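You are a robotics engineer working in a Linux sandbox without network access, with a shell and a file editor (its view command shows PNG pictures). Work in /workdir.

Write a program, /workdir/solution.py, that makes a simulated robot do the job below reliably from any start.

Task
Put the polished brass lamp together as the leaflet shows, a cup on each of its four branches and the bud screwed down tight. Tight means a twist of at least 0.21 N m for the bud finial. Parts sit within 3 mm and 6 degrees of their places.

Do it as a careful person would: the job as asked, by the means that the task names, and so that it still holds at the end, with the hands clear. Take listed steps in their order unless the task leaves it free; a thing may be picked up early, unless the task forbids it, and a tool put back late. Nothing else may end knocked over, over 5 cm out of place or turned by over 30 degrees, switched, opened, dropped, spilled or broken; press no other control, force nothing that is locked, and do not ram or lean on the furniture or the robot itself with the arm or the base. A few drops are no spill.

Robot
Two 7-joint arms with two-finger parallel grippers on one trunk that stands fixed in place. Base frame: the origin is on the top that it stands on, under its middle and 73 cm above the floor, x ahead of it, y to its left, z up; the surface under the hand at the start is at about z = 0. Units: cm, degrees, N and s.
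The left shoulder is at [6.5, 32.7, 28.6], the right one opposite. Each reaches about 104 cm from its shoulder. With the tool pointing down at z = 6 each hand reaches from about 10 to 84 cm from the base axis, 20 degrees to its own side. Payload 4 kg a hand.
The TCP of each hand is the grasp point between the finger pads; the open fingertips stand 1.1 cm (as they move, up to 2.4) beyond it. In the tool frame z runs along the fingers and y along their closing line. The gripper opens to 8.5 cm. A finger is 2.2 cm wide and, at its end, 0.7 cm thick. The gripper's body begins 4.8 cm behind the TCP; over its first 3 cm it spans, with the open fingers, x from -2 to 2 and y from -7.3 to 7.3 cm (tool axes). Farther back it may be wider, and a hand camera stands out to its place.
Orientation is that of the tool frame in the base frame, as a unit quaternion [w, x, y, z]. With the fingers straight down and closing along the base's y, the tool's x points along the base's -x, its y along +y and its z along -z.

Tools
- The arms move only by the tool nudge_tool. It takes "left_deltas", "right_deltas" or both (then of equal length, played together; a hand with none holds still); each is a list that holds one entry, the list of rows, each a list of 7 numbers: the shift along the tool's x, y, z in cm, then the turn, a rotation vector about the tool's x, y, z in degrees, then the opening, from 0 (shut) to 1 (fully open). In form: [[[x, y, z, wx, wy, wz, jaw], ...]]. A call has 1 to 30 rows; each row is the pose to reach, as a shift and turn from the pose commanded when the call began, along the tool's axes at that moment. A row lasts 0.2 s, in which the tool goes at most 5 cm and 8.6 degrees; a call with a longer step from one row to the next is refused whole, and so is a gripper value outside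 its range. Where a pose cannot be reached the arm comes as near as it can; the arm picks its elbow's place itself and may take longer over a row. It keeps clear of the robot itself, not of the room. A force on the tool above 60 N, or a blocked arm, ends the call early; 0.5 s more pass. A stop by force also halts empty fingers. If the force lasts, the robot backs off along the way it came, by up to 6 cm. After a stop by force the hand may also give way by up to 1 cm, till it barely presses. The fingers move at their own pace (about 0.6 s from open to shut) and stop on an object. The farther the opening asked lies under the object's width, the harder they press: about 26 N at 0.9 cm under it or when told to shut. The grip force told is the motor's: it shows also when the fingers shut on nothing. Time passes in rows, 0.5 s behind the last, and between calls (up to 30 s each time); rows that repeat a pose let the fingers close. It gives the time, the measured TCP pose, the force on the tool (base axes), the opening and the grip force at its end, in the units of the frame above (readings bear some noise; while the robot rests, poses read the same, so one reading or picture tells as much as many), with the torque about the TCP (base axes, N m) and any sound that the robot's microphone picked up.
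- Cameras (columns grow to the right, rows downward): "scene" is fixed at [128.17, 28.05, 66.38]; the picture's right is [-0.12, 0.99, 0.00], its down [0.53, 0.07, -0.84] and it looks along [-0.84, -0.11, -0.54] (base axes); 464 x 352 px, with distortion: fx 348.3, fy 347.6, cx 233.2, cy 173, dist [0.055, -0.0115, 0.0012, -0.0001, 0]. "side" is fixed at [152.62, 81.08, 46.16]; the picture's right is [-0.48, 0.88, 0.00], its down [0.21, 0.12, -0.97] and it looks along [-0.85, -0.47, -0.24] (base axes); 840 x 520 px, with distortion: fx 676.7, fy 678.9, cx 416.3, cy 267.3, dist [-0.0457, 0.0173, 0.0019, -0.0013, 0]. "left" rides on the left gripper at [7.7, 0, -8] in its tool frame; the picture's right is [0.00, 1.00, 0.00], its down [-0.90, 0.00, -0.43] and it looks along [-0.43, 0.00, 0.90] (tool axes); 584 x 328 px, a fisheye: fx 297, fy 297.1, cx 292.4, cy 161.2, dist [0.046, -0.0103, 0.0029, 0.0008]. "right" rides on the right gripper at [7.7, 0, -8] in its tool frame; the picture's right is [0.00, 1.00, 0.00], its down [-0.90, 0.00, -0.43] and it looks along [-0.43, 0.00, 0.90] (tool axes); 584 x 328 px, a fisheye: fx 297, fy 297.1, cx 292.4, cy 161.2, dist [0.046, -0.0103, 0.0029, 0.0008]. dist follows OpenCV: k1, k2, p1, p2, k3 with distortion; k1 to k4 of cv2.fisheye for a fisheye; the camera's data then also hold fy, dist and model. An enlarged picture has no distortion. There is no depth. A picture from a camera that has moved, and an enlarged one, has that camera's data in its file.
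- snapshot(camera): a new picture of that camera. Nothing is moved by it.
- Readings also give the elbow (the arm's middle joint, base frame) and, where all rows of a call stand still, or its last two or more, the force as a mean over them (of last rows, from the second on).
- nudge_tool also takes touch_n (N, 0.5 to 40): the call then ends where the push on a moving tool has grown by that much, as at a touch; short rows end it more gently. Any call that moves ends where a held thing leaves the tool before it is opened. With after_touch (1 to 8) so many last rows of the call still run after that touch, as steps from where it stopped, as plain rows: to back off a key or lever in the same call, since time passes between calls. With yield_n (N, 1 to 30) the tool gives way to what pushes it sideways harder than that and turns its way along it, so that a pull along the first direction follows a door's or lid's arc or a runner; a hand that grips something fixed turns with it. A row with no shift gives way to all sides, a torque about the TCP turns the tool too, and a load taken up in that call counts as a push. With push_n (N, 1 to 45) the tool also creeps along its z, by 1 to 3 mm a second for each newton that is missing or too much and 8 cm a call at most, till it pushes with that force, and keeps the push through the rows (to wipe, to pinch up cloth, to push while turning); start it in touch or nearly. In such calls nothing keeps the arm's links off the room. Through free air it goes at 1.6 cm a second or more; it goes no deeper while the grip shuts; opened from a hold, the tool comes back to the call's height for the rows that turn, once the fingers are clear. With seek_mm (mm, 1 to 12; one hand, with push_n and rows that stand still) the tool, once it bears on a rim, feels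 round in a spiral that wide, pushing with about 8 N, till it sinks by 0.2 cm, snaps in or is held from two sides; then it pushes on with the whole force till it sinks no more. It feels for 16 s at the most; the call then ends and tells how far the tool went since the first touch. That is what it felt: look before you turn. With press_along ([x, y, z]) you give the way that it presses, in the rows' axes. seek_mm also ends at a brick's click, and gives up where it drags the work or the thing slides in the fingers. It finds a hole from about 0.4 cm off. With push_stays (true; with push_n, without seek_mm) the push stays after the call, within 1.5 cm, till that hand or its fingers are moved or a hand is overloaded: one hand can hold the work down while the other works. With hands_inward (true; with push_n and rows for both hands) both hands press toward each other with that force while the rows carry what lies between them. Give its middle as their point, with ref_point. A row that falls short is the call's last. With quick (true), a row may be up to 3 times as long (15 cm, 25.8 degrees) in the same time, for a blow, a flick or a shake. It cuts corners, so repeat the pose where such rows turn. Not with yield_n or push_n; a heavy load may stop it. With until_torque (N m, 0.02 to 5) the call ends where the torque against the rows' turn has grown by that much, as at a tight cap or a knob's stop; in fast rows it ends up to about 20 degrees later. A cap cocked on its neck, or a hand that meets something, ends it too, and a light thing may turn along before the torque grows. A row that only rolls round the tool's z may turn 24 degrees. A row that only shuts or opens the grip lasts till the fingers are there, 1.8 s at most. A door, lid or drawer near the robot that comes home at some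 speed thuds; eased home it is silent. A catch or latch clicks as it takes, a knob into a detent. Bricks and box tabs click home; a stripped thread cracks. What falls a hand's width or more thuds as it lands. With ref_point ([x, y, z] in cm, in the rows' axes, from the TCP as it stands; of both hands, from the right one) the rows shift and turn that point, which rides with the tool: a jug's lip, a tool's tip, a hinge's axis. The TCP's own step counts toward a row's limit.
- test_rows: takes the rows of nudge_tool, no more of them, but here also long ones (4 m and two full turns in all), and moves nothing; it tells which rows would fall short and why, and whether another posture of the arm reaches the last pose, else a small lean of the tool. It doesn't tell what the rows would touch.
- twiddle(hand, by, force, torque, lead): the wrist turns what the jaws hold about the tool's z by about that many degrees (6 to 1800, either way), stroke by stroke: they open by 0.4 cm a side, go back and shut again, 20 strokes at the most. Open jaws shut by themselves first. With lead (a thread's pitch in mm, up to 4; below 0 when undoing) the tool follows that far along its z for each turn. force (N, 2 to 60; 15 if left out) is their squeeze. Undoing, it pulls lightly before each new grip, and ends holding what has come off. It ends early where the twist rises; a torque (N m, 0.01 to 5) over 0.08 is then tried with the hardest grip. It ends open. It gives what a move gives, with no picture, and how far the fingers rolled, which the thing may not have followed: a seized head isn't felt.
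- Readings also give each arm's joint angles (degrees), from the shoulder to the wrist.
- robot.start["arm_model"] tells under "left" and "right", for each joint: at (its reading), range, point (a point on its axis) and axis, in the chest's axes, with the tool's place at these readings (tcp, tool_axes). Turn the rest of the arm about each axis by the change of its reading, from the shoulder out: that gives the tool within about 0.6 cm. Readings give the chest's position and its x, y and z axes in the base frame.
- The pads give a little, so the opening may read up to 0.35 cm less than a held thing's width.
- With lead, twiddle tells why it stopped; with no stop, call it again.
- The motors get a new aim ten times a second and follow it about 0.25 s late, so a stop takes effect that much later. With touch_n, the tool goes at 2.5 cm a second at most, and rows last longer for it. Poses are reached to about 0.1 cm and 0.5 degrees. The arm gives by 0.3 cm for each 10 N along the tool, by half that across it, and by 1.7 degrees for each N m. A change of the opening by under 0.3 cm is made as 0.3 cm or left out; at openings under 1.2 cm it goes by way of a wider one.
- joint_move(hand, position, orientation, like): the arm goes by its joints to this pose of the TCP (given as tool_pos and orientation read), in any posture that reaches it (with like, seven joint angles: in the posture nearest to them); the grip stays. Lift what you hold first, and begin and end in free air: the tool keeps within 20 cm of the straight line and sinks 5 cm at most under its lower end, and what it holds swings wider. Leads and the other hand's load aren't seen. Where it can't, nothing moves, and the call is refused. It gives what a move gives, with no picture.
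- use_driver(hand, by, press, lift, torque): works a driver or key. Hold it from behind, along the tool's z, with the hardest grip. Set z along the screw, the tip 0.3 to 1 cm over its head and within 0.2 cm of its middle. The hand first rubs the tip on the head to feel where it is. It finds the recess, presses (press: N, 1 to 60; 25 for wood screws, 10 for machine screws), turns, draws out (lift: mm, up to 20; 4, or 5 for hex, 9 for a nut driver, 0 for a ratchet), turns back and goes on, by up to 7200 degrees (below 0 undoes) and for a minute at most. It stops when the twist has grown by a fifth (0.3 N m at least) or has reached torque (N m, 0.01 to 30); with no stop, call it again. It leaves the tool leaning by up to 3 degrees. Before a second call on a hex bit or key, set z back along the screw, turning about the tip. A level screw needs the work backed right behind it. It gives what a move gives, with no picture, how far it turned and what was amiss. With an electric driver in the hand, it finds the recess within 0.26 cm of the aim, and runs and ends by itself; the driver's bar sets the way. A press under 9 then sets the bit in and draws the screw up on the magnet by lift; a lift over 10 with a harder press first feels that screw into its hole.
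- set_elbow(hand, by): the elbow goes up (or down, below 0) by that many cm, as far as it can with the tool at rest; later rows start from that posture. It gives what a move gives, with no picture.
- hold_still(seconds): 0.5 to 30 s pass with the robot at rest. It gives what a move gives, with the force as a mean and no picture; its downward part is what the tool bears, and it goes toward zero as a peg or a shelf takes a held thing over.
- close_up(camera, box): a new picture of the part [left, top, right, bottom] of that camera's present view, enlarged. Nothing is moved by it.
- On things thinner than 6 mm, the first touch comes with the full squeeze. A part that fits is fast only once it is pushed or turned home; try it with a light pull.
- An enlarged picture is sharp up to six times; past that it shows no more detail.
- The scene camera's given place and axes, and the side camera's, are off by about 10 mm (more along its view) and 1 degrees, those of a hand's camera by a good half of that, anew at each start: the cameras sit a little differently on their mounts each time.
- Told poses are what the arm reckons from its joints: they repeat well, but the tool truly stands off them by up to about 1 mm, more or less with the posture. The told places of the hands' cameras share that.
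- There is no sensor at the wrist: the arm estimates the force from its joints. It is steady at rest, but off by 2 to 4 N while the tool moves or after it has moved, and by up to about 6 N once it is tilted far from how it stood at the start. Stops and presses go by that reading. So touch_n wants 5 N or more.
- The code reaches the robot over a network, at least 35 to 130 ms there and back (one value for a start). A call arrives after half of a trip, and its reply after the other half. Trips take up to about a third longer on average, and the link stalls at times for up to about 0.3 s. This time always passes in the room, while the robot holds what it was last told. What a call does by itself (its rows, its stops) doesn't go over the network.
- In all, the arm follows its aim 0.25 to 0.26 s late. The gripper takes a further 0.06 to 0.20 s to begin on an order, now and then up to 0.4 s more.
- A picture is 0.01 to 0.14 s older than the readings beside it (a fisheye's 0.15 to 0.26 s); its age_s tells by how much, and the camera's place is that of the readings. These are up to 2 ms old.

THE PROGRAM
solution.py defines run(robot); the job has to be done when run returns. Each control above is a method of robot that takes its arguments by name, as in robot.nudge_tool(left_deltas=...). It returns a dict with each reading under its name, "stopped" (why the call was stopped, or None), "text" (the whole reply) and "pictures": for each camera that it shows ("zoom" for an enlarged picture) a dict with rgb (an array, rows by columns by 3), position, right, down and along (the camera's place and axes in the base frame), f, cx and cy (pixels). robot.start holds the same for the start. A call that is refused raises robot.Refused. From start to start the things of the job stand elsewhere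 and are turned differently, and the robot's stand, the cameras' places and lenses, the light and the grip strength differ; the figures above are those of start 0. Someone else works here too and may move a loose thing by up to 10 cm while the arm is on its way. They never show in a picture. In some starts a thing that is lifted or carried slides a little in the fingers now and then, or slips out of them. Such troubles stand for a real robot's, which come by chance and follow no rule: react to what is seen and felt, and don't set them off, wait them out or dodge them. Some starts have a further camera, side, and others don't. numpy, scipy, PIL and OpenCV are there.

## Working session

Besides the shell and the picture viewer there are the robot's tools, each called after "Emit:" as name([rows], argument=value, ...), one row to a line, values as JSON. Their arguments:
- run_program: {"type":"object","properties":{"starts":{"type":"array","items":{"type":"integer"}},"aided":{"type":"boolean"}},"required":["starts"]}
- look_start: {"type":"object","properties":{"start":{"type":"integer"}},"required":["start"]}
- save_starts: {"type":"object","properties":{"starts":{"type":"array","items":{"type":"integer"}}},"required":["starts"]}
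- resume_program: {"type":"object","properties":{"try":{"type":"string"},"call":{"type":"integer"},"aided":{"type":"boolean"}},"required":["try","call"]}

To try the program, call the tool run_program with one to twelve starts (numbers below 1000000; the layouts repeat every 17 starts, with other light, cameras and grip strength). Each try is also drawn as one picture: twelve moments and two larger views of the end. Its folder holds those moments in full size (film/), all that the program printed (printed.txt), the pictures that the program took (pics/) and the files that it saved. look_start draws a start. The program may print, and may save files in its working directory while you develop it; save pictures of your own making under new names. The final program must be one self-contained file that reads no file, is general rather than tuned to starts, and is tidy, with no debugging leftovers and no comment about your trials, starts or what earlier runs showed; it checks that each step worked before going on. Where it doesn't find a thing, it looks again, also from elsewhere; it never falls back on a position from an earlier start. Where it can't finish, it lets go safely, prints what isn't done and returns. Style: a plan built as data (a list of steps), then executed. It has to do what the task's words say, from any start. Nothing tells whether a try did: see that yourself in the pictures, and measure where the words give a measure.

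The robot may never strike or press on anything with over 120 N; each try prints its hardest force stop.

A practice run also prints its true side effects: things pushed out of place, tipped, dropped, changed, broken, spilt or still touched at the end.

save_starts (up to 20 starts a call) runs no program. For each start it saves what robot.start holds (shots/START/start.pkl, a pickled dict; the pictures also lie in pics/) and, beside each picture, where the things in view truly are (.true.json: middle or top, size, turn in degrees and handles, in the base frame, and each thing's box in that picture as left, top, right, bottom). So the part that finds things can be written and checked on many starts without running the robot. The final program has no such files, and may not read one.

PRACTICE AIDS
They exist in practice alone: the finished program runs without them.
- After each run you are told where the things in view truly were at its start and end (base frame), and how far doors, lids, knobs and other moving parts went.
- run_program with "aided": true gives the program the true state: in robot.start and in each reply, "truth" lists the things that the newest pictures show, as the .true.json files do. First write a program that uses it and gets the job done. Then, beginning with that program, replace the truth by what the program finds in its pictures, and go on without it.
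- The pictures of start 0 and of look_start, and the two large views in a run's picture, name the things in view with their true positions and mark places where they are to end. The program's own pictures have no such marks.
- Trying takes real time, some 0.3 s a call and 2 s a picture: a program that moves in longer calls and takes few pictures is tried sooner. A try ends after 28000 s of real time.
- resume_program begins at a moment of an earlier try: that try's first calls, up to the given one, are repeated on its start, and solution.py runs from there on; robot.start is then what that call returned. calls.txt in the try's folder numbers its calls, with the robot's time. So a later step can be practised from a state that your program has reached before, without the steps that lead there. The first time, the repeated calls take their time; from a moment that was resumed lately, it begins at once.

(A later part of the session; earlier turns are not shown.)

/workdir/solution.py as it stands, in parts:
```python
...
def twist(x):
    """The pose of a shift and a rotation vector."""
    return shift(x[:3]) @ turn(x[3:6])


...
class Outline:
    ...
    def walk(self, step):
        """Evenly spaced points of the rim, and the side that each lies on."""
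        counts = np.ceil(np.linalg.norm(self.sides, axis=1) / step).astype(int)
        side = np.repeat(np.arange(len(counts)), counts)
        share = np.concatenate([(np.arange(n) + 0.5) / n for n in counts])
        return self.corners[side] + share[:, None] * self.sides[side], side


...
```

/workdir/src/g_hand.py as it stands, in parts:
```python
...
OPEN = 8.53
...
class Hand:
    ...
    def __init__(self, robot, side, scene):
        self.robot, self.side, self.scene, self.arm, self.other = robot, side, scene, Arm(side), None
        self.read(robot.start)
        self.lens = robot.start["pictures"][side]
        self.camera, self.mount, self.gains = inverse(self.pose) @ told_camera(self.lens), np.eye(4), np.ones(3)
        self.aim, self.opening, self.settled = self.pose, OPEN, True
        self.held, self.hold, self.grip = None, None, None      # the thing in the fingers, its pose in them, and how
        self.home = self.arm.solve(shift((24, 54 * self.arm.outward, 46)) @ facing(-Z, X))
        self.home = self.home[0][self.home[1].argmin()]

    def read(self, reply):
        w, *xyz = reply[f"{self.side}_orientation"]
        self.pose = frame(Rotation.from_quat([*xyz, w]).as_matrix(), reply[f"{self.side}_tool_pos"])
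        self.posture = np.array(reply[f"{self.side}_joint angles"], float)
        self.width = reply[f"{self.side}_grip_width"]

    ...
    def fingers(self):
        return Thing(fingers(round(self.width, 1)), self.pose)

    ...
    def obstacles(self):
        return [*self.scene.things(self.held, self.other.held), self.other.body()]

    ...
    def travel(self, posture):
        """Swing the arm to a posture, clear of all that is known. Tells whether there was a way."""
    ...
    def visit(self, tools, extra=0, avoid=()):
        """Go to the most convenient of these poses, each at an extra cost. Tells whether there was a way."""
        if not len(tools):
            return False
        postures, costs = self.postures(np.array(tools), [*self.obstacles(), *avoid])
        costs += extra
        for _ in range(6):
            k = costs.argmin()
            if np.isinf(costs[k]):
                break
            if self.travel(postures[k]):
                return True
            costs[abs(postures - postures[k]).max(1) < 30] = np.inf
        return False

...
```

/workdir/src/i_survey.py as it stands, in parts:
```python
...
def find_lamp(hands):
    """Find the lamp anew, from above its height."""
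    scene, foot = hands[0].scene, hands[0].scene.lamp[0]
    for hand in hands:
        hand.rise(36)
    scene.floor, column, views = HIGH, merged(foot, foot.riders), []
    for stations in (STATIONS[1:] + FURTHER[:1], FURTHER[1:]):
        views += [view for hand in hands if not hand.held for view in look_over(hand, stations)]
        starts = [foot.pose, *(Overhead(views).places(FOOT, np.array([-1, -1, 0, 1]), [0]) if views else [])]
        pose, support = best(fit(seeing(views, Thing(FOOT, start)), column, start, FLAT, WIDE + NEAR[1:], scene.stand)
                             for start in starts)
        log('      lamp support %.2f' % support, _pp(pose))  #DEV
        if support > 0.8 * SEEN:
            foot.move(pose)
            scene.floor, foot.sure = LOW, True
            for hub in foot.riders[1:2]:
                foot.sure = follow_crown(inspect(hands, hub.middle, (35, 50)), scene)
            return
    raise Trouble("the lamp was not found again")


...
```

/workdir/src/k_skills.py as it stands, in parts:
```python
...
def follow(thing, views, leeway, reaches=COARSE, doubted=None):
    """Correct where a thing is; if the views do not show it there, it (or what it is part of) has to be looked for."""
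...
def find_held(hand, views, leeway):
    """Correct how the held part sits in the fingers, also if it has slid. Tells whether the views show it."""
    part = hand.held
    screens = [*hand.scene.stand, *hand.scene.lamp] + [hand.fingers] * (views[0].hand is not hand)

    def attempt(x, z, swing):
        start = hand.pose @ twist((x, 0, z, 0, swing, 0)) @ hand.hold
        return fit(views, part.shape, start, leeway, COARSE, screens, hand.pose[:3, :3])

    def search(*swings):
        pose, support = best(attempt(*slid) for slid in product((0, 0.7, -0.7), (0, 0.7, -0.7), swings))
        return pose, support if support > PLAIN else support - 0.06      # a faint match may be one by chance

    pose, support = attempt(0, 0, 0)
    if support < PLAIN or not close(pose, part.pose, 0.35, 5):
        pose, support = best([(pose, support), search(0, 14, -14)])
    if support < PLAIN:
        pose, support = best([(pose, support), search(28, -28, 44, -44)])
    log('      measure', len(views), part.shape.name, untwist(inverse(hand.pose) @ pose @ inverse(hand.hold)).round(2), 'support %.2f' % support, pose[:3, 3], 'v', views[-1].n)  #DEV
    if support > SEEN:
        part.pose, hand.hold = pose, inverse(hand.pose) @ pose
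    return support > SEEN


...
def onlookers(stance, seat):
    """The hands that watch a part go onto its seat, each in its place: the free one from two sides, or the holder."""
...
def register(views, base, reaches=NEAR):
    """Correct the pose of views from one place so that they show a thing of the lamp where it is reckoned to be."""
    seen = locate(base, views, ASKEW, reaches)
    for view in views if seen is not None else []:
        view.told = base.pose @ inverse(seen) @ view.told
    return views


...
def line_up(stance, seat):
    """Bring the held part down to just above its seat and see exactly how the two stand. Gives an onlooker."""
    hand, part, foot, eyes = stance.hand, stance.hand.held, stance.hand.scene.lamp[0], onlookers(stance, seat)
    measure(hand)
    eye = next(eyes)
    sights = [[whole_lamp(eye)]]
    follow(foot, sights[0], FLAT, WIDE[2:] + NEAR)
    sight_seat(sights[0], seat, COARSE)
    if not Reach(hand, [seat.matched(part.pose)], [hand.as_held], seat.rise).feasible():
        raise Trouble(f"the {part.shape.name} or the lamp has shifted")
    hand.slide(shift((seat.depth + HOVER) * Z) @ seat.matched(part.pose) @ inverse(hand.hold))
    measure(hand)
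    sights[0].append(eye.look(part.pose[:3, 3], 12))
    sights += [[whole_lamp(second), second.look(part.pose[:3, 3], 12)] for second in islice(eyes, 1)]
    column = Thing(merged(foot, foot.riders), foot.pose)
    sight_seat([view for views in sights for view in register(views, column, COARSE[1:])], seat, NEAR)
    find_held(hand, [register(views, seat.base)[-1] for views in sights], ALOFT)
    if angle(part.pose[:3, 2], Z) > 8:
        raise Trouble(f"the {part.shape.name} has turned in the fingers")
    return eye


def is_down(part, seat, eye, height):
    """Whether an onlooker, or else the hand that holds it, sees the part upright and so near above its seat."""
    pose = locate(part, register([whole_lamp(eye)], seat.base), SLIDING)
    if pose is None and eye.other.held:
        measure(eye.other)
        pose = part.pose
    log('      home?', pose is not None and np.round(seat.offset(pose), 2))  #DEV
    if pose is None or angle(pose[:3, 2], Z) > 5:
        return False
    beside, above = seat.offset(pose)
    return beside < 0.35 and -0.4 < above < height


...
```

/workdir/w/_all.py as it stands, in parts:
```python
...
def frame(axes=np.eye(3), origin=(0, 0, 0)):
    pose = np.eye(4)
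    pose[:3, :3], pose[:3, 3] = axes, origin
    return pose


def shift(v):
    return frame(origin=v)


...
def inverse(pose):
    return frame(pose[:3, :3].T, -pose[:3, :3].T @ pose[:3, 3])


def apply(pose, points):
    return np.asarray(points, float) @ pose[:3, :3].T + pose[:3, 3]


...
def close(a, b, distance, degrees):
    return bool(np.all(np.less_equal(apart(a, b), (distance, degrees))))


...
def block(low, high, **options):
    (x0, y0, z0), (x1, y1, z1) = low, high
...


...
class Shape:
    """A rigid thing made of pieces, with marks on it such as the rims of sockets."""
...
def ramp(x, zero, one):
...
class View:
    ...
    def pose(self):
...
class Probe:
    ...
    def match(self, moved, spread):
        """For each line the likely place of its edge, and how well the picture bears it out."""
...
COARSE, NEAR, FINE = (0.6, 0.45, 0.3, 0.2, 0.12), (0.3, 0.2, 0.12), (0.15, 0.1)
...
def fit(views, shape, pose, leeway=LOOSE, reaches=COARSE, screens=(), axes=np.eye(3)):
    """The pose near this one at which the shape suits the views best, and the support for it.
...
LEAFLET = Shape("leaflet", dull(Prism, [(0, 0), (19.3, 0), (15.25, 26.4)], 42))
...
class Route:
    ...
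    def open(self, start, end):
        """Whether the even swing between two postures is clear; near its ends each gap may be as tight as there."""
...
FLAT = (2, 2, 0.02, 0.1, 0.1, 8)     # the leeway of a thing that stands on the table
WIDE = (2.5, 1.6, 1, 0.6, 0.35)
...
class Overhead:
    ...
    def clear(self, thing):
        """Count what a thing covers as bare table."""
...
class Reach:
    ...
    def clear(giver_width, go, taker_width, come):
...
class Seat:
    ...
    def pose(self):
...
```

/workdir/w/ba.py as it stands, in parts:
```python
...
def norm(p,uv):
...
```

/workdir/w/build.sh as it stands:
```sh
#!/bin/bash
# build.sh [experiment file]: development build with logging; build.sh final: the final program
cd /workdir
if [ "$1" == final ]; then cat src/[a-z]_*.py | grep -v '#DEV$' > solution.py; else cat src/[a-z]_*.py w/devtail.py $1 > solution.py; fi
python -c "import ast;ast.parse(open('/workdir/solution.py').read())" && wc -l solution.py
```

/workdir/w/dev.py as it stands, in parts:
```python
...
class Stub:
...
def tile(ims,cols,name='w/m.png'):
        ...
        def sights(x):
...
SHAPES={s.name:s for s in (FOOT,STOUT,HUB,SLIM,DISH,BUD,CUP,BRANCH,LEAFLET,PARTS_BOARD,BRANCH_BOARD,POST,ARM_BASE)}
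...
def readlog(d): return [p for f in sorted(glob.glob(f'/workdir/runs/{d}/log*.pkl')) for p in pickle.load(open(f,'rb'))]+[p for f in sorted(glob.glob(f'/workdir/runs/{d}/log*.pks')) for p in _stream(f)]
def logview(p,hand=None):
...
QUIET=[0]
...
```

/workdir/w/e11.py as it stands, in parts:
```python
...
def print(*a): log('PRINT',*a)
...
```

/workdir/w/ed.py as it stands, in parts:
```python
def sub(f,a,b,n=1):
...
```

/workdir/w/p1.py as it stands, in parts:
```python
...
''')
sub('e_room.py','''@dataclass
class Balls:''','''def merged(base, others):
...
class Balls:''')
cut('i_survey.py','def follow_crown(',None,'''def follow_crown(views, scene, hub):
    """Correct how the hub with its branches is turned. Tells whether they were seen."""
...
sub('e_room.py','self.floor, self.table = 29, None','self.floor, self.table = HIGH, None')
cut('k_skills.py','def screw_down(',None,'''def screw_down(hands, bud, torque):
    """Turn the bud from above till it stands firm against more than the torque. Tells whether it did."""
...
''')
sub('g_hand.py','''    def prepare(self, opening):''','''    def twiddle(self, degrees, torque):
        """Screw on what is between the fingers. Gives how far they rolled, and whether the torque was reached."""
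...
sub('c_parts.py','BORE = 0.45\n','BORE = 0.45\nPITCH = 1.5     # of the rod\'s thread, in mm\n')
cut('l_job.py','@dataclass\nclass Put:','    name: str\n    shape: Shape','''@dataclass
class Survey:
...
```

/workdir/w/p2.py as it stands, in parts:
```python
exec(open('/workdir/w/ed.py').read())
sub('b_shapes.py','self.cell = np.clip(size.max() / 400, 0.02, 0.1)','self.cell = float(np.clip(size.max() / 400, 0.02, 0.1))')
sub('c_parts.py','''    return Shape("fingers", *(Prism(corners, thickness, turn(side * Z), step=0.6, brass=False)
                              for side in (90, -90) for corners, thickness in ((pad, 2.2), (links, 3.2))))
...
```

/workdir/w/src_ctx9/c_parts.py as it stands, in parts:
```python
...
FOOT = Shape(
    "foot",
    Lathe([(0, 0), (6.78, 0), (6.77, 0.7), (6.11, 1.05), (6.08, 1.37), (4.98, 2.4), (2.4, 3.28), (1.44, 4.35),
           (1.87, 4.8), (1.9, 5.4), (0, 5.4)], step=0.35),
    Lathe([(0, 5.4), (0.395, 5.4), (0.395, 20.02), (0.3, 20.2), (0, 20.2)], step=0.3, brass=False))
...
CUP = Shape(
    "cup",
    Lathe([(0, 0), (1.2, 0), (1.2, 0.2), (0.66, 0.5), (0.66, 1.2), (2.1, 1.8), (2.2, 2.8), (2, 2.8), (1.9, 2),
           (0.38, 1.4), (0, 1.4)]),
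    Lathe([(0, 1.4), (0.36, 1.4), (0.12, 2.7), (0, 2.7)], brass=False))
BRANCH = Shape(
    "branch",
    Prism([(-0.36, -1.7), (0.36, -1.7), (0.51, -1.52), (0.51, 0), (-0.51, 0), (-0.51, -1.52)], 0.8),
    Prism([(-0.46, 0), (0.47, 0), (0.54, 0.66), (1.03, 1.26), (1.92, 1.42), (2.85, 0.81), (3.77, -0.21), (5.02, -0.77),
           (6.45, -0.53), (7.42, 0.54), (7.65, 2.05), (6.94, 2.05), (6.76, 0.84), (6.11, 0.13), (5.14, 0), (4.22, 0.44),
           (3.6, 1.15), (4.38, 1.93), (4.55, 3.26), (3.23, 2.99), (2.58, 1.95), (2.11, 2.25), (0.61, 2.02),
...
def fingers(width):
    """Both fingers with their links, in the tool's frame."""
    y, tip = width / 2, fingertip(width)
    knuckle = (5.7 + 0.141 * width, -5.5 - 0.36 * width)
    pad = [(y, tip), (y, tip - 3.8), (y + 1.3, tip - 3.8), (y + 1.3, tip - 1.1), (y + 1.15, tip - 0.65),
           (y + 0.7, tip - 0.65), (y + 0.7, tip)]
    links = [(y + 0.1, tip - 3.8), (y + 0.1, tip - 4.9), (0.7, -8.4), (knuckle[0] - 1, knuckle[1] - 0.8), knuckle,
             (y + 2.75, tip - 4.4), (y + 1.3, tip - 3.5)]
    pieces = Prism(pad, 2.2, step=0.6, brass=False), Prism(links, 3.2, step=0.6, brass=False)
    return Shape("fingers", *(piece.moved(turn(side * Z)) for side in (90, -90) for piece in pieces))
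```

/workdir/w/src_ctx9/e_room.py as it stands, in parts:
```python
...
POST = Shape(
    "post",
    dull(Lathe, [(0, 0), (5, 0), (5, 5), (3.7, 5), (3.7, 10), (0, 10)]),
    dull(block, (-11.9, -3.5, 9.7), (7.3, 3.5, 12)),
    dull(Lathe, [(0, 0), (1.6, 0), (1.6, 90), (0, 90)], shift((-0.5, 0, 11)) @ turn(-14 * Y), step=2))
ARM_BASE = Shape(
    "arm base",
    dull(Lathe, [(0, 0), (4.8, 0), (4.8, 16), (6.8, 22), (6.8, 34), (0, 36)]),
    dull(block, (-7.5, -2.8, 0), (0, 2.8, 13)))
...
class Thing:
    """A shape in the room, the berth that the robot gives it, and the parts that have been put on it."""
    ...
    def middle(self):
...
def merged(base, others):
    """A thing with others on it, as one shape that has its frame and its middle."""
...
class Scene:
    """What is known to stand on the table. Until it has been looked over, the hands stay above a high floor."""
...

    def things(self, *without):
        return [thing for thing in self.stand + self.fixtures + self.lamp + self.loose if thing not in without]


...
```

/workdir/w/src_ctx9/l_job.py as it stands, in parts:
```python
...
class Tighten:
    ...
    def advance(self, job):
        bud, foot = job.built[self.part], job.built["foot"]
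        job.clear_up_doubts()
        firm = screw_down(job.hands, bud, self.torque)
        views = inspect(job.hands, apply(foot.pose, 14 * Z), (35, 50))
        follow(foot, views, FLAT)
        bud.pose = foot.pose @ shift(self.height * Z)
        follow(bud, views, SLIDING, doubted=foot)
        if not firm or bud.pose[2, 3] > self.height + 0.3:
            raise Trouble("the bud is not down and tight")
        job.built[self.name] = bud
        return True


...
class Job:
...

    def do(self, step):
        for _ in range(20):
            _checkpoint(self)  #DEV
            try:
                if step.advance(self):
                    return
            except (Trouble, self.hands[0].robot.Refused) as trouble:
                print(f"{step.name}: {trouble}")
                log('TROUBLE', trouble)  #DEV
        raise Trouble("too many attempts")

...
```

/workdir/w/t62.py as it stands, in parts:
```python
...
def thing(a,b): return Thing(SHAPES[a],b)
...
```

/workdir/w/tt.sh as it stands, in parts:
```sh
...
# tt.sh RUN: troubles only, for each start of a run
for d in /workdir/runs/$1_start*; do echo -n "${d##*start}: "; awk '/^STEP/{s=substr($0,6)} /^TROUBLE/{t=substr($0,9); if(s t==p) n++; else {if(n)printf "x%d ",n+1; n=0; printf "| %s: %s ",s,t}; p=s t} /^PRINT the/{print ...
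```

```bash
cd /workdir && cat > w/p3.py <<'E'
exec(open('/workdir/w/ed.py').read())
sub('c_parts.py','''"""Both fingers with their links, in the tool's frame."""''','''"""Both fingers with their links and the palm between them, in the tool's frame."""''')
sub('c_parts.py','''    return Shape("fingers", *(piece''','''    palm = block((-1, -2.4, -9), (1, 2.4, -4.9), step=0.6, brass=False)
    return Shape("fingers", palm, *(piece''')
sub('e_room.py','''    def things(self, *without):
''','''    def column(self):
        """The foot and what is on its rod, as one thing that carries the whole lamp."""
        foot = self.lamp[0]
        return Thing(merged(foot, foot.riders), foot.pose, riders=[foot])

    def things(self, *without):
''')
sub('i_survey.py','''HIGH, merged(foot, foot.riders), []''','''HIGH, scene.column().shape, []''')
sub('k_skills.py','''    hand, part, foot, eyes = stance.hand, stance.hand.held, stance.hand.scene.lamp[0], onlookers(stance, seat)
''','''    hand, part, column, eyes = stance.hand, stance.hand.held, stance.hand.scene.column(), onlookers(stance, seat)
''')
sub('k_skills.py','''    follow(foot, sights[0], FLAT, WIDE[2:] + NEAR)
''','''    follow(column, sights[0], FLAT, WIDE[2:] + NEAR, doubted=hand.scene.lamp[0])
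''')
sub('k_skills.py','''    column = Thing(merged(foot, foot.riders), foot.pose)
''','')
sub('l_job.py','''        follow(foot, views, FLAT)
        bud.pose = foot.pose @ shift(self.height * Z)
''','''        bud.pose = foot.pose @ shift(self.height * Z)
        follow(job.scene.column(), views, FLAT, doubted=foot)
''')
sub('l_job.py','''        follow(foot, views, FLAT)
''','''        follow(job.scene.column(), views, FLAT, doubted=foot)
''')
sub('g_hand.py','''        """Go to the most convenient of these poses, each at an extra cost. Tells whether there was a way."""
''','''        """Go to the handiest of these poses, each at an extra cost, rather not twice. Tells whether there was a way."""
''')
sub('g_hand.py','''        postures, costs = self.postures(np.array(tools), [*self.obstacles(), *avoid])
        costs += extra
''','''        tools = np.array(tools)
        postures, costs = self.postures(tools, [*self.obstacles(), *avoid])
        costs += extra + sum(ramp(np.linalg.norm(tools[:, :3, 3] - place, axis=1), 14, 4) for place in self.visited)
''')
sub('g_hand.py','''            if self.travel(postures[k]):
                return True
''','''            if self.travel(postures[k]):
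                self.visited.append(self.pose[:3, 3])
                return True
''')
sub('g_hand.py','''        self.aim, self.opening, self.settled = self.pose, OPEN, True
''','''        self.aim, self.opening, self.settled, self.visited = self.pose, OPEN, True, []
''')
sub('l_job.py','''    def do(self, step):
''','''    def do(self, step):
        for hand in self.hands:
            hand.visited.clear()
''')
E
python w/p3.py; cat > w/t77.py <<'E'
exec(open('/workdir/w/dev.py').read())
import re
QUIET[0]=1
def brass_share(*a): return 0
rows=[]
for d in sys.argv[1:]:
    P=readlog(d); step=''; prev=''
    for l in open(f'runs/{d}/trace.txt',errors='ignore'):
        if l.startswith('STEP'): step=l[5:].strip()
        m=re.match(r' +locate foot .*support (\S+) .* v (\d+)',l)
        if m and (prev.startswith('      measure 1') and 'joint' in last or step.startswith(('tight','last'))) and len(rows)%1==0:
            k=int(m[2]); p=P[k]; sc=Scene(); T=[Thing(SHAPES[n],q.copy()) for n,q in p['things'] if n not in (POST.name,ARM_BASE.name)]
            foot=T[3]; sc.fixtures=T[:3]; sc.lamp=[foot]+[t for t in T[4:] if 6<t.middle[2]<22.6]; sc.loose=[t for t in T[4:] if t not in sc.lamp]
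            foot.riders=[t for t in sc.lamp[1:] if t.shape not in (BRANCH,CUP)]
            v=logview(p); v.hand.scene=sc; v.hand.other=types.SimpleNamespace(fingers=Thing(fingers(8.5),shift(100*Z))); screens=sc.things(foot,*sc.fixtures)
            a=fit([v],FOOT,foot.pose,FLAT,WIDE[2:]+NEAR,screens); col=sc.column(); b=fit([v],col.shape,col.pose,FLAT,WIDE[2:]+NEAR,sc.things(*sc.fixtures))
            wrong=[]
            for s in (2.5*X,-3*Y,5*Y):
                for t in sc.lamp: t.pose=shift(s)@t.pose
                c=fit([v],col.shape,foot.pose,FLAT,WIDE[2:]+NEAR,sc.things(*sc.fixtures)); wrong.append(c[1] if np.linalg.norm((c[0]-b[0])[:3,3])>.5 else 0)
                for t in sc.lamp: t.pose=shift(-s)@t.pose
            rows.append((float(m[1]),a[1],b[1],np.linalg.norm((a[0]-b[0])[:3,3]),max(wrong)))
            if rows[-1][2]<.36 or rows[-1][3]>.17 or max(wrong)>.22 or float(m[1])<.3: print(d[9:],step,k,np.round(rows[-1],2))
        if not l.startswith('   #'): prev=l
        last=l
print(len(rows),np.percentile(rows,[0,50,100],axis=0).round(2))
E
(OMP_NUM_THREADS=1 python w/t77.py 030_start105 030_start102 030_start126 > w/o1.txt 2>&1 &  OMP_NUM_THREADS=1 python w/t77.py 030_start108 030_start103 030_start700016 > w/o2.txt 2>&1; wait); cat w/o1.txt w/o2.txt | tail -50
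```

```text
102 branch 2 75 [0.51 0.45 0.46 0.39 0.23]
102 dish 127 [0.49 0.38 0.42 0.1  0.23]
102 tightening the bud 146 [0.47 0.48 0.28 0.03 0.06]
102 cup 1 151 [0.49 0.49 0.19 0.07 0.23]
102 cup 1 153 [0.39 0.   0.3  0.69 0.16]
102 cup 2 164 [0.39 0.   0.7  0.2  0.07]
102 cup 3 175 [0.51 0.45 0.29 0.03 0.07]
102 cup 4 186 [0.42 0.   0.47 0.48 0.08]
102 last look 192 [0.41 0.55 0.33 0.07 0.05]
126 hub 42 [0.5  0.54 0.54 0.   0.34]
126 branch 4 98 [0.51 0.44 0.42 0.33 0.18]
126 slim stem 109 [0.53 0.43 0.43 0.   0.31]
126 bud 131 [0.46 0.5  0.45 0.2  0.05]
126 cup 1 150 [0.39 0.42 0.23 0.07 0.06]
126 cup 2 161 [0.49 0.   0.64 0.41 0.07]
126 cup 3 172 [0.38 0.   0.46 0.38 0.08]
126 cup 4 183 [0.39 0.   0.27 0.02 0.04]
92 [[0.22 0.   0.19 0.   0.03]
 [0.52 0.51 0.46 0.02 0.09]
 [0.6  0.6  0.79 0.69 0.5 ]]
108 stout stem 28 [0.54 0.48 0.48 0.   0.46]
108 hub 39 [0.49 0.6  0.6  0.   0.34]
108 branch 3 80 [0.52 0.48 0.48 0.   0.34]
108 branch 4 108 [0.5  0.56 0.45 0.26 0.1 ]
108 slim stem 119 [0.53 0.48 0.48 0.   0.24]
108 bud 141 [0.44 0.37 0.31 0.12 0.05]
108 cup 1 156 [0.48 0.   0.48 0.3  0.06]
108 cup 2 167 [0.52 0.   0.75 0.3  0.07]
108 cup 3 178 [0.43 0.   0.5  0.49 0.07]
108 cup 3 193 [0.48 0.   0.74 0.33 0.12]
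108 cup 4 204 [0.45 0.   0.28 0.07 0.06]
103 stout stem 30 [0.56 0.46 0.46 0.   0.25]
103 branch 3 86 [0.51 0.43 0.53 0.03 0.23]
103 branch 4 101 [0.49 0.5  0.46 0.21 0.24]
103 bud 134 [0.45 0.45 0.37 0.27 0.06]
103 cup 1 149 [0.46 0.   0.36 0.56 0.03]
103 cup 2 168 [0.47 0.   0.66 0.22 0.08]
103 cup 3 179 [0.44 0.   0.58 0.52 0.05]
103 cup 4 190 [0.36 0.45 0.29 0.03 0.08]
700016 hub 43 [0.53 0.6  0.6  0.   0.23]
700016 branch 2 69 [0.51 0.37 0.45 0.6  0.16]
700016 branch 3 84 [0.53 0.41 0.46 0.56 0.27]
700016 bud 132 [0.38 0.44 0.35 0.24 0.05]
700016 tightening the bud 140 [0.5  0.53 0.35 0.02 0.18]
700016 cup 1 151 [0.42 0.   0.33 0.04 0.19]
700016 cup 3 173 [0.49 0.   0.61 0.49 0.09]
700016 cup 4 184 [0.5  0.   0.7  0.68 0.02]
86 [[0.36 0.   0.28 0.   0.02]
 [0.53 0.53 0.47 0.02 0.08]
 [0.62 0.61 0.75 0.68 0.46]]
```

```bash
cd /workdir && grep "^105 cup" w/o1.txt | head -12
```

```text
105 cup 1 153 [0.46 0.33 0.25 0.18 0.03]
105 cup 2 162 [0.23 0.43 0.31 0.03 0.08]
105 cup 2 169 [0.22 0.41 0.31 0.03 0.08]
105 cup 2 176 [0.24 0.45 0.31 0.03 0.08]
105 cup 2 183 [0.23 0.43 0.3  0.03 0.08]
105 cup 2 190 [0.23 0.44 0.3  0.03 0.08]
105 cup 2 197 [0.24 0.44 0.31 0.03 0.08]
105 cup 2 204 [0.24 0.44 0.28 0.04 0.08]
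105 cup 2 211 [0.23 0.44 0.29 0.03 0.07]
105 cup 2 220 [0.41 0.   0.33 0.2  0.12]
105 cup 4 240 [0.56 0.55 0.36 0.02 0.06]
```

```bash
cd /workdir && cat > w/p3.py <<'E'
exec(open('/workdir/w/ed.py').read())
sub('e_room.py','''        """The foot and what is on its rod, as one thing that carries the whole lamp."""
        foot = self.lamp[0]
        return Thing(merged(foot, foot.riders), foot.pose, riders=[foot])
''','''        """The foot and what is on its rod, as one thing."""
        foot = self.lamp[0]
        return Thing(merged(foot, foot.riders), foot.pose)
''')
sub('k_skills.py','''    hand, part, column, eyes = stance.hand, stance.hand.held, stance.hand.scene.column(), onlookers(stance, seat)
''','''    hand, part, scene, eyes = stance.hand, stance.hand.held, stance.hand.scene, onlookers(stance, seat)
''')
sub('k_skills.py','''    follow(column, sights[0], FLAT, WIDE[2:] + NEAR, doubted=hand.scene.lamp[0])
''','''    follow(scene.lamp[0], sights[0], FLAT, WIDE[2:] + NEAR)
''')
sub('k_skills.py','''register(views, column, COARSE[1:])''','''register(views, scene.column(), COARSE[1:])''')
sub('l_job.py','''        bud.pose = foot.pose @ shift(self.height * Z)
        follow(job.scene.column(), views, FLAT, doubted=foot)
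''','''        follow(foot, views, FLAT)
        bud.pose = foot.pose @ shift(self.height * Z)
''')
sub('l_job.py','''        follow(job.scene.column(), views, FLAT, doubted=foot)
''','''        follow(foot, views, FLAT)
''')
E
python w/p3.py; for s in 102 103 108; do echo "== $s"; grep -a -v '^   #\|^PRINT\|^CHECK' runs/030_start$s/trace.txt | grep -a -B5 -A3 "^TROUBLE.*\(not seen in the fingers\|has turned\|not where\)" | sed 's/  */ /g' | cut -c1-130; done
```

```text
== 102
 measure 2 hub [ 0.31 0.24 0.16 -0.38 -0.62 -0.2 ] support 0.41 [31.89 10.89 22.13] v 43
 short 10.64
 short 10.84
 short 3.27
 measure 1 hub [ 0.25 -0.06 -0.82 -0.52 9.77 -0.16] support 0.20 [31.92 10.59 10.48] v 44
TROUBLE the hub is not seen in the fingers
 measure 1 hub [-0.32 -0.27 -0.12 -1.06 0.73 -0.9 ] support 0.58 [45.32 -5.96 6.92] v 45
 locate hub [ 0.09 0.02 -0.02 0.56 -0.53 -0.27] support 0.69 brass 0.95 [45.14 -5.97 0.02] v 46
 take right (45.14 -5.97 0.02) z[-0.00 -0.01 1.00] x[1.00 -0.00 0.00] lean 50 w 5.8 cost 3.7 tool [-0.54 0.55 -0.64]
== 103
 locate branch [-0.02 -0.01 -0.06 0.02 -0.01 0.04] support 0.55 brass 0.83 [23.52 4.48 11.48] v 163
 locate cup [-0.03 0. 0.05 -0.52 0.57 0.01] support 0.30 brass 0.80 [17.27 8.25 14.66] v 163
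 home? [0.05 0.69]
 measure 1 cup [-0.28 0.03 -0.14 0.05 5.02 0.01] support 0.57 [17.26 8.27 13.89] v 164
 pushed -0.08
TROUBLE the cup has turned in the fingers
 measure 1 cup [ 0.02 0.01 -0.03 -0.04 0.13 -0.01] support 0.54 [17.18 8.21 23.7 ] v 165
 locate foot [ 0.03 0.01 0. -0. -0. 0. ] support 0.54 brass 0.97 [25.16 3.46 -0.02] v 166
 locate branch [-0.02 -0.06 -0.01 0.49 0.17 0.39] support 0.59 brass 0.89 [23.57 4.53 11.53] v 166
== 108
 locate foot [-0.25 0.01 0.02 -0.15 -0.16 0. ] support 0.54 brass 0.58 [19.85 5.07 0.05] v 82
 locate hub [-0. -0.02 -0. 0.03 -0.04 -0. ] support 0.56 brass 0.78 [20.07 5.12 9.42] v 82
 locate hub [-0.01 0.1 -0.04 0.01 0.03 -0.01] support 0.58 brass 0.00 [19.98 5.16 9.38] v 80
 locate hub [-0.04 0.01 -0.04 0.06 -0.01 0. ] support 0.59 brass 0.79 [20.05 5.1 9.38] v 82
 measure 2 branch [ 1.01 0.53 0.67 2.31 -40.27 1.22] support 0.12 [20.03 4.16 15.84] v 82
TROUBLE the branch has turned in the fingers
 measure 1 branch [ 0.14 -0. -0.69 0.09 8.56 -0.56] support 0.51 [50.26 16.01 9.64] v 83
 locate branch [-0.06 0.07 -0.12 1.15 -1.01 -1.47] support 0.16 brass 0.45 [50.11 15.36 4.28] v 84
TROUBLE the branch is not where it was
 take left (48.09 12.15 1.80) z[-0.10 -0.17 0.98] x[-0.51 -0.84 -0.20] lean 20 w 0.7 cost 4.7 tool [ 0.27 0.45 -0.85]
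 locate branch [0.07 0.07 0.18 0.81 0.45 0.08] support 0.56 brass 0.87 [48.09 12.03 1.96] v 87
 locate branch [ 0.04 0.03 0.07 0.03 -0.65 -0.26] support 0.57 brass 0.88 [48.09 11.97 1.91] v 88
--
 measure 2 cup [ 0.19 0.37 0.1 -0.04 0.05 0. ] support 0.49 [16.1 -2.87 16.72] v 180
 short -0.07
 locate branch [-0. -0.06 0.03 -0. -0. -0.01] support 0.10 brass 1.00 [19.24 3.41 11.6 ] v 181
 locate cup [-0.02 0.04 0.31 -0.16 -0.32 -0. ] support 0.19 brass 0.87 [15.49 -3. 14.09] v 181
 measure 1 cup [ 0.03 -0.07 -0.3 -0.59 1.47 0.01] support 0.14 [15.52 -2.88 14.08] v 182
TROUBLE the cup is not seen in the fingers
 measure 1 cup [-0.06 -0.08 -0.23 -0.56 0.22 0. ] support 0.14 [47.96 8.94 7.2 ] v 183
 locate cup [-0.32 0.34 0.04 0.02 0.04 -0. ] support 0.65 brass 0.88 [47.74 8.59 -0.01] v 184
 take right (47.75 8.60 0.00) z[0.00 -0.00 1.00] x[1.00 0.00 -0.00] lean 0 w 4.3 cost 0.7 tool [-0. 0. -1.]
```

```bash
cd /workdir && cat > w/t76.py <<'E'
exec(open('/workdir/w/dev.py').read())
ims=[]
for d,ks in (('030_start108',(178,181,182,183)),('030_start102',(44,)),('030_start108',(80,82,84))):
    P=readlog(d)
    for k in ks:
        v=logview(P[k]); im=cv2.resize(v.rgb[:,:,::-1],(420,420),interpolation=cv2.INTER_AREA); cv2.putText(im,f'{d[9:]} {k}',(3,18),0,.6,(0,255,255),2); ims.append(im)
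tile(ims,4)
E
python w/t76.py
```

```text
(no output)
```

View /workdir/w/m.png

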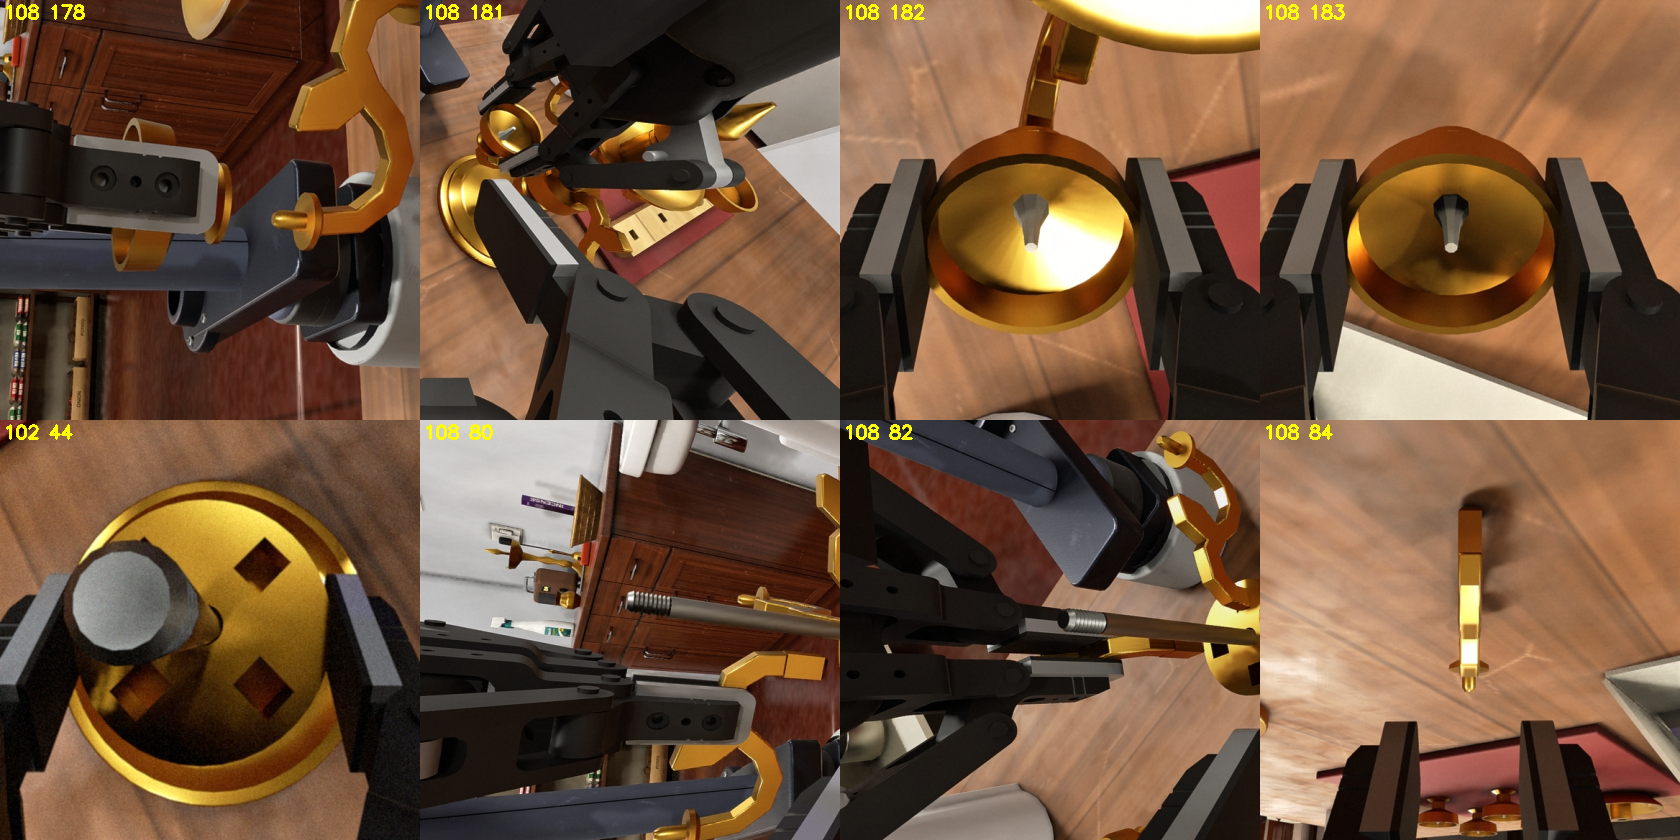

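```bash
cd /workdir && cat > w/t78.py <<'E'
exec(open('/workdir/w/dev.py').read())
import re
rows=[]
for d in sys.argv[1:]:
    P=readlog(d)
    for l in open(f'runs/{d}/trace.txt',errors='ignore'):
        m=re.match(r' +measure 1 .*support (\S+) .* v (\d+)',l)
        if not m: continue
        k=int(m[2]); p=P[k]
        if not p['held']: continue
        v=logview(p); sh=SHAPES[p['held'][0]]; start=p['T']@p['held'][1]
        T=[Thing(SHAPES[n],q) for n,q in p['things']]; lamp=[t for t in T if t.shape is FOOT or (t.middle[2]>6 and t.shape is not LEAFLET and not close(t.pose,start,.01,1))]
        r=[fit([v],sh,start,(0.4,y,0.4,1.5,8,1.5),COARSE,lamp,p['T'][:3,:3]) for y in (.05,.2)]
        dd=np.linalg.norm(apply(r[0][0],sh.middle)-apply(r[1][0],sh.middle)); rows.append((r[0][1],r[1][1],dd))
        if dd>.06 or abs(r[0][1]-r[1][1])>.06: print(d[9:],sh.name,k,np.round(rows[-1],2),[(inverse(p['T'])@np.r_[apply(q,sh.middle),1])[1].round(2) for q,_ in r])
print(len(rows),np.mean(rows,0))
E
(OMP_NUM_THREADS=1 python w/t78.py 030_start105 030_start102 030_start126 030_start106 026_start115 026_start112 > w/o1.txt 2>&1 &  OMP_NUM_THREADS=1 python w/t78.py 030_start108 030_start103 030_start700016 030_start51013 026_start108 026_start104 > w/o2.txt 2>&1; wait); cat w/o1.txt w/o2.txt | sed 's/np.float64//g' | tail -40
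```

```text
115 branch 81 [0.48 0.55 0.08] [(0.01), (0.02)]
115 branch 118 [0.48 0.49 0.11] [(0.0), (0.0)]
112 branch 49 [0.52 0.59 0.06] [(-0.08), (-0.11)]
112 branch 70 [0.49 0.58 0.1 ] [(3.76), (3.7)]
112 branch 74 [0.52 0.52 0.09] [(-0.03), (-0.04)]
112 branch 86 [0.48 0.55 0.08] [(3.74), (3.71)]
112 branch 89 [0.46 0.55 0.17] [(-0.05), (-0.07)]
112 branch 90 [0.64 0.43 0.07] [(-0.03), (-0.02)]
112 bud 130 [0.45 0.51 0.05] [(-0.09), (-0.11)]
298 [0.562 0.567 0.02 ]
108 branch 46 [0.46 0.5  0.18] [(-0.11), (-0.2)]
108 branch 72 [0.58 0.65 0.05] [(1.67), (1.65)]
108 branch 79 [0.34 0.37 0.12] [(-0.02), (-0.11)]
108 branch 83 [0.53 0.47 0.35] [(-0.02), (-0.02)]
108 dish 126 [0.51 0.61 0.1 ] [(-0.07), (-0.12)]
108 cup 182 [0.14 0.63 0.43] [(0.32), (0.01)]
108 cup 183 [0.14 0.65 0.44] [(0.32), (0.03)]
103 branch 64 [0.57 0.58 0.07] [(-1.73), (-1.7)]
103 branch 83 [0.59 0.55 0.08] [(-0.04), (-0.04)]
700016 branch 62 [0.65 0.57 0.07] [(3.84), (3.81)]
700016 branch 65 [0.43 0.56 0.15] [(-0.03), (-0.05)]
700016 branch 68 [0.46 0.43 0.14] [(0.0), (0.01)]
700016 branch 80 [0.46 0.39 0.08] [(-0.02), (-0.02)]
700016 dish 120 [0.48 0.45 0.09] [(-0.05), (-0.07)]
700016 bud 128 [0.4  0.49 0.09] [(0.08), (0.11)]
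51013 branch 57 [0.55 0.59 0.13] [(0.0), (0.04)]
51013 branch 58 [0.53 0.47 0.04] [(-0.0), (-0.04)]
51013 branch 69 [0.48 0.55 0.21] [(-1.71), (-1.63)]
51013 branch 73 [0.59 0.62 0.12] [(3.82), (3.77)]
51013 branch 78 [0.42 0.51 0.03] [(0.08), (0.1)]
51013 branch 80 [0.51 0.44 0.05] [(0.1), (0.1)]
51013 branch 92 [0.59 0.57 0.11] [(-0.07), (-0.08)]
51013 branch 95 [0.42 0.32 0.21] [(-0.06), (0.07)]
51013 branch 115 [0.48 0.48 0.1 ] [(0.01), (-0.0)]
108 branch 47 [0.5  0.52 0.08] [(-0.1), (-0.13)]
108 branch 58 [0.52 0.58 0.07] [(-3.95), (-3.99)]
108 branch 77 [0.54 0.53 0.07] [(-0.01), (0.05)]
104 branch 66 [0.51 0.55 0.1 ] [(3.9), (3.96)]
104 branch 100 [0.55 0.63 0.05] [(-0.0), (-0.04)]
297 [0.557 0.563 0.021]
```

```bash
cd /workdir && cat > w/p3.py <<'E'
exec(open('/workdir/w/ed.py').read())
sub('k_skills.py','''    def attempt(x, z, swing):
        start = hand.pose @ twist((x, 0, z, 0, swing, 0)) @ hand.hold
        return fit(views, part.shape, start, leeway, COARSE, screens, hand.pose[:3, :3])
''','''    def attempt(x, z, swing, least=0.2):
        start = hand.pose @ twist((x, 0, z, 0, swing, 0)) @ hand.hold
        return fit(views, part.shape, start, np.maximum(leeway, least), COARSE, screens, hand.pose[:3, :3])
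''')
sub('k_skills.py','''    pose, support = attempt(0, 0, 0)
''','''    pose, support = attempt(0, 0, 0, least=0)
''')
sub('k_skills.py','''beside < 0.35 and''','''beside < 0.6 and''')
E
python w/p3.py; w/build.sh final; awk 'length>120{print FILENAME": "FNR": "length}' solution.py; sed -n 1,30p solution.py; grep -n "log(\|_pp\|_checkpoint\|DBG\|open(" solution.py | grep -v "np.log(" | head; python - <<'E'
import ast,re,collections
s=open('/workdir/solution.py').read(); t=ast.parse(s)
names=[n.name for n in ast.walk(t) if isinstance(n,(ast.FunctionDef,ast.ClassDef))]+[x.id for n in t.body if isinstance(n,ast.Assign) for g in n.targets for x in ast.walk(g) if isinstance(x,ast.Name)]+[a.asname or a.name for n in t.body if isinstance(n,(ast.Import,ast.ImportFrom)) for a in n.names]
print([n for n in set(names) if len(re.findall(r'\b'+n+r'\b',s))<2])
E
```

```text
2370 solution.py
"""Put the branched brass lamp together, in the order of its leaflet.

The parts are found by fitting their shapes to the pictures of the hand cameras. Each is gripped in a way that
also suits its seat (if need be after standing it up or passing it to the other hand), measured in the fingers,
lowered by touch, and looked at again before the next step begins. Units: cm, degrees, N.
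"""
from contextlib import suppress
from copy import copy
from dataclasses import dataclass, field, replace
from functools import cache, lru_cache
from itertools import islice, product

import cv2
import numpy as np
from scipy.optimize import least_squares, linear_sum_assignment
from scipy.sparse.csgraph import dijkstra
from scipy.spatial.distance import cdist
from scipy.spatial.transform import Rotation

X, Y, Z = np.eye(3)


class Trouble(Exception):
    """A step did not work out; the message says how."""


# ---------------------------------------------------------------------------------------------------- poses

def unit(v):
    v = np.asarray(v, float)
822:    def open(self, start, end):
872:                    if barred or (a, b) not in checked and not self.open(nodes[a], nodes[b]):
[]
```

```bash
cd /workdir && grep -a -v '^PRINT\|^CHECK' runs/030_start102/trace.txt | grep -a -B7 -A4 "^TROUBLE.*no way" | sed 's/  */ /g' | cut -c1-220; echo; grep -a -v '^PRINT\|^CHECK' runs/030_start700003/trace.txt | grep -a -B5 -A3 "^TROUBLE.*no way" | sed 's/  */ /g' | cut -c1-220; for s in 103 105 106; do grep -a -B3 "^PRINT.*left the fingers" runs/030_start$s/trace.txt | sed 's/  */ /g' | cut -c1-260; done
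```

```text
 locate branch [ 0.03 -0. -0.04 0.24 0.04 -0.44] support 0.58 brass 0.89 [33.96 9.84 11.63] v 68
 home? [ 0.03 -0.04]
 #269 495s/845 joint r q [7, -9, 0, 104, -8, 71, 52] dq 1 -> [37.22, -24.82, 37.55] F [-0.8, 1.7, 3.3] w 8.51 
 #270 499s/848 joint r q [-46, -4, 4, 82, 0, 102, 49] dq 4 -> [23.94, -54.01, 46.03] F [-0.3, -2.3, 1.7] w 8.51 
 seated [0. 0. 0. 0. 0. 0.]
STEP branch 2
 take left (7.22 -10.17 2.53) z[-0.08 -0.11 0.99] x[-0.70 -0.70 -0.13] lean 20 w 0.7 cost 3.5 tool [ 0.31 0.34 -0.89]
TROUBLE the left arm has no way to its grip
 take left (7.22 -10.17 2.53) z[-0.08 -0.11 0.99] x[-0.70 -0.70 -0.13] lean 0 w 0.7 cost 5.9 tool [ 0.08 0.11 -0.99]
 #271 512s/867 joint l q [94, 21, 0, 89, 4, 60, -141] dq 0 -> [4.54, -16.9, 26.51] F [1.2, 1.4, 1.2] w 2.24 
 #272 513s/868 joint l q [94, 35, 0, 91, 4, 60, -141] dq 0 -> [4.77, -12.96, 13.55] F [-1.1, 0.1, -0.2] w 2.24 
 locate branch [-0.31 0.04 0.05 1.61 1.77 -0.24] support 0.41 brass 0.94 [ 7.46 -9.99 2.62] v 69

 #670 1392s/2428 joint r q [-17, 10, 1, 91, -20, 89, 71] dq 1 -> [40.85, -32.82, 35.27] F [-0.1, -2.1, 0.7] w 8.47 
 #671 1394s/2430 joint r q [-46, -4, 3, 82, 0, 102, 49] dq 3 -> [24.0, -53.99, 46.07] F [-1.2, -0.2, -0.8] w 8.47 
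 seated [0. 0. 0. 0. 0. 0.]
STEP cup 4
 take left (14.92 -18.85 0.97) z[-0.86 0.02 0.50] x[-0.50 0.00 -0.87] lean 0 w 4.3 cost 2.7 tool [ 0.86 -0.02 -0.5 ]
TROUBLE the left arm has no way to its grip
 take left (14.92 -18.85 0.97) z[-0.86 0.02 0.50] x[-0.50 0.00 -0.87] lean 30 w 4.3 cost 3.4 tool [ 0.5 -0.01 -0.87]
 #672 1404s/2449 joint l q [80, 16, -4, 94, -16, 60, 94] dq 3 -> [3.37, -14.65, 28.9] F [1.1, -3.2, 0.4] w 5.83 
 #673 1407s/2452 joint l q [103, 45, -1, 88, 35, 59, 56] dq 1 -> [8.83, -18.64, 9.98] F [-0.9, -1.0, -0.8] w 5.83 
 #153 288s/428 nudge l [0.0, 0.0, 0.0, 0.0, 0.0, 0.0, 0.0] -> [29.44, -17.03, 3.58] F [0.7, 1.0, -0.8] w 5.8 
 #154 290s/433 nudge l [4.5, -0.0, -5.36, 0.0, 0.0, 0.0, 0.0] -> [29.46, -17.04, 10.54] F [1.6, 1.0, -1.0] w 0.0 stopped in row 8 (left hand): the held thing left the tool; the commanded pose is now the measured one
 #155 292s/434 nudge l [0.0, 0.0, 0.0, 0.0, 0.0, 0.0, 0.87] -> [29.48, -17.05, 10.57] F [1.3, 0.9, -0.5] w 7.44 
PRINT hub: the hub has left the fingers
 #311 577s/971 nudge r [0.0, 0.0, 0.0, 0.0, 0.0, 0.0, 0.0] -> [15.27, 2.27, 2.62] F [0.9, -1.2, 1.5] w 5.25 
 #312 579s/974 nudge r [0.23, 0.16, -6.99, 0.0, 0.0, 0.0, 0.0] -> [15.31, 2.32, 7.69] F [0.1, -2.6, -2.7] w 0.0 stopped in row 6 (right hand): the held thing left the tool; the commanded pose is now the measured one
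 #313 580s/975 nudge r [0.0, 0.0, 0.0, 0.0, 0.0, 0.0, 0.8] -> [15.3, 2.31, 7.64] F [0.1, -3.2, -3.3] w 6.75 
PRINT branch 3: the branch has left the fingers
 #473 806s/1339 nudge l [0.0, 0.0, 0.0, 0.0, 0.0, 0.0, 0.0] -> [16.87, -36.12, 5.67] F [0.7, 1.5, -0.1] w 2.4 
 #474 808s/1342 nudge l [-1.81, 0.0, -6.76, 0.0, 0.0, 0.0, 0.0] -> [16.87, -36.09, 11.72] F [-0.1, 1.7, -1.8] w 0.0 stopped in row 7 (left hand): the held thing left the tool; the commanded pose is now the measured one
 #475 809s/1343 nudge l [0.0, 0.0, 0.0, 0.0, 0.0, 0.0, 0.49] -> [16.87, -36.08, 11.75] F [0.8, 1.5, -1.9] w 4.17 
PRINT slim stem: the slim stem has left the fingers
```

```bash
cd /workdir && cat w/smoke.py | head -40; grep -n "#" solution.py | grep -v "# -----" | sed 's/.*# /# /' | cut -c1-125; OMP_NUM_THREADS=1 python w/smoke.py 2>&1 | tail -9 | cut -c1-200; cp -r src w/src_final1
```

```text
# runs solution.py against a kinematic mock with blank pictures: catches errors in the first calls and undefined names
import pickle, runpy, numpy as np, os, sys, ast, builtins, symtable
os.makedirs('/tmp/smoke',exist_ok=True); os.chdir('/tmp/smoke'); src=open('/workdir/solution.py').read()
G=runpy.run_path('/workdir/solution.py')
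def walk(t):
    for s in t.get_symbols():
        if s.is_global() and s.is_referenced() and s.get_name() not in G and not hasattr(builtins,s.get_name()): print('UNDEFINED',s.get_name(),'in',t.get_name())
    for c in t.get_children(): walk(c)
walk(symtable.symtable(src,'s','exec'))
class R:
    class Refused(Exception): pass
    start=pickle.load(open('/workdir/shots/0/start.pkl','rb'))
    def __getattr__(s,name):
        def f(**k):
            p=s.start['pictures']['left']
            return dict(s.start,stopped=None,text='',pictures={'zoom':p})
        return f
G['run'](R())
if os.path.exists('trace.txt'): os.system('tail -7 trace.txt | cut -c1-150')
# of the rod's thread, in mm
# where a cup sits, from the top of the branch's tenon
# the tilt of a part that has fallen over
# The pale sides of the open fingers' pads, in the tool's frame.
# the leeway of a part; of a view
# the support from which a thing counts as being where it was fitted; beyond doubt
# floors for the hands: above the loose parts, and above all that is on the table
# how near the fingers may come to the table or a board, and to other things
# seen well enough to plan a grip on it
# the thing in the fingers, its pose in them, and how
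# Moving
# Looking
# the leeway of a thing that stands on the table
# the table's colour in a picture that is neither dark nor tinted
# in its holder
# a part seldom stands on its head
# Where the left camera stands and what it looks at; the right one does the same in the mirror.
# at the rim of the views, what was seen well before is better
# how far a hand comes in along its fingers, and how far it lifts a part
# Turned parts are gripped at these heights and widths, the first of them for choice.
# A branch that lies flat is gripped by its edges: x, z, the slope of the closing line, the width, and the cost.
# how far it may cut into the berths of things
# the height above its seat up to which a part counts as home
# within reach of both arms
# The leeway of a part on the table, in the other hand or on the lamp, in the own fingers, and of what takes a part.
# of a part on its seat
# how high a part is held over the mouth of its seat while it is lined up
# a faint match may be one by chance
# it is still there
# less, should the fingers slip
# whatever it was, the hands still have to let go safely
foot: the foot, the leaflet and the boards were not all found
foot: the foot, the leaflet and the boards were not all found
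foot: the foot, the leaflet and the boards were not all found
foot: the foot, the leaflet and the boards were not all found
foot: the foot, the leaflet and the boards were not all found
foot: the foot, the leaflet and the boards were not all found
foot: the foot, the leaflet and the boards were not all found
Giving up: too many attempts.
Not done: foot, stout stem, hub, branch 1, branch 2, branch 3, branch 4, slim stem, dish, bud, tightening the bud, cup 1, cup 2, cup 3, cup 4, last look.
```

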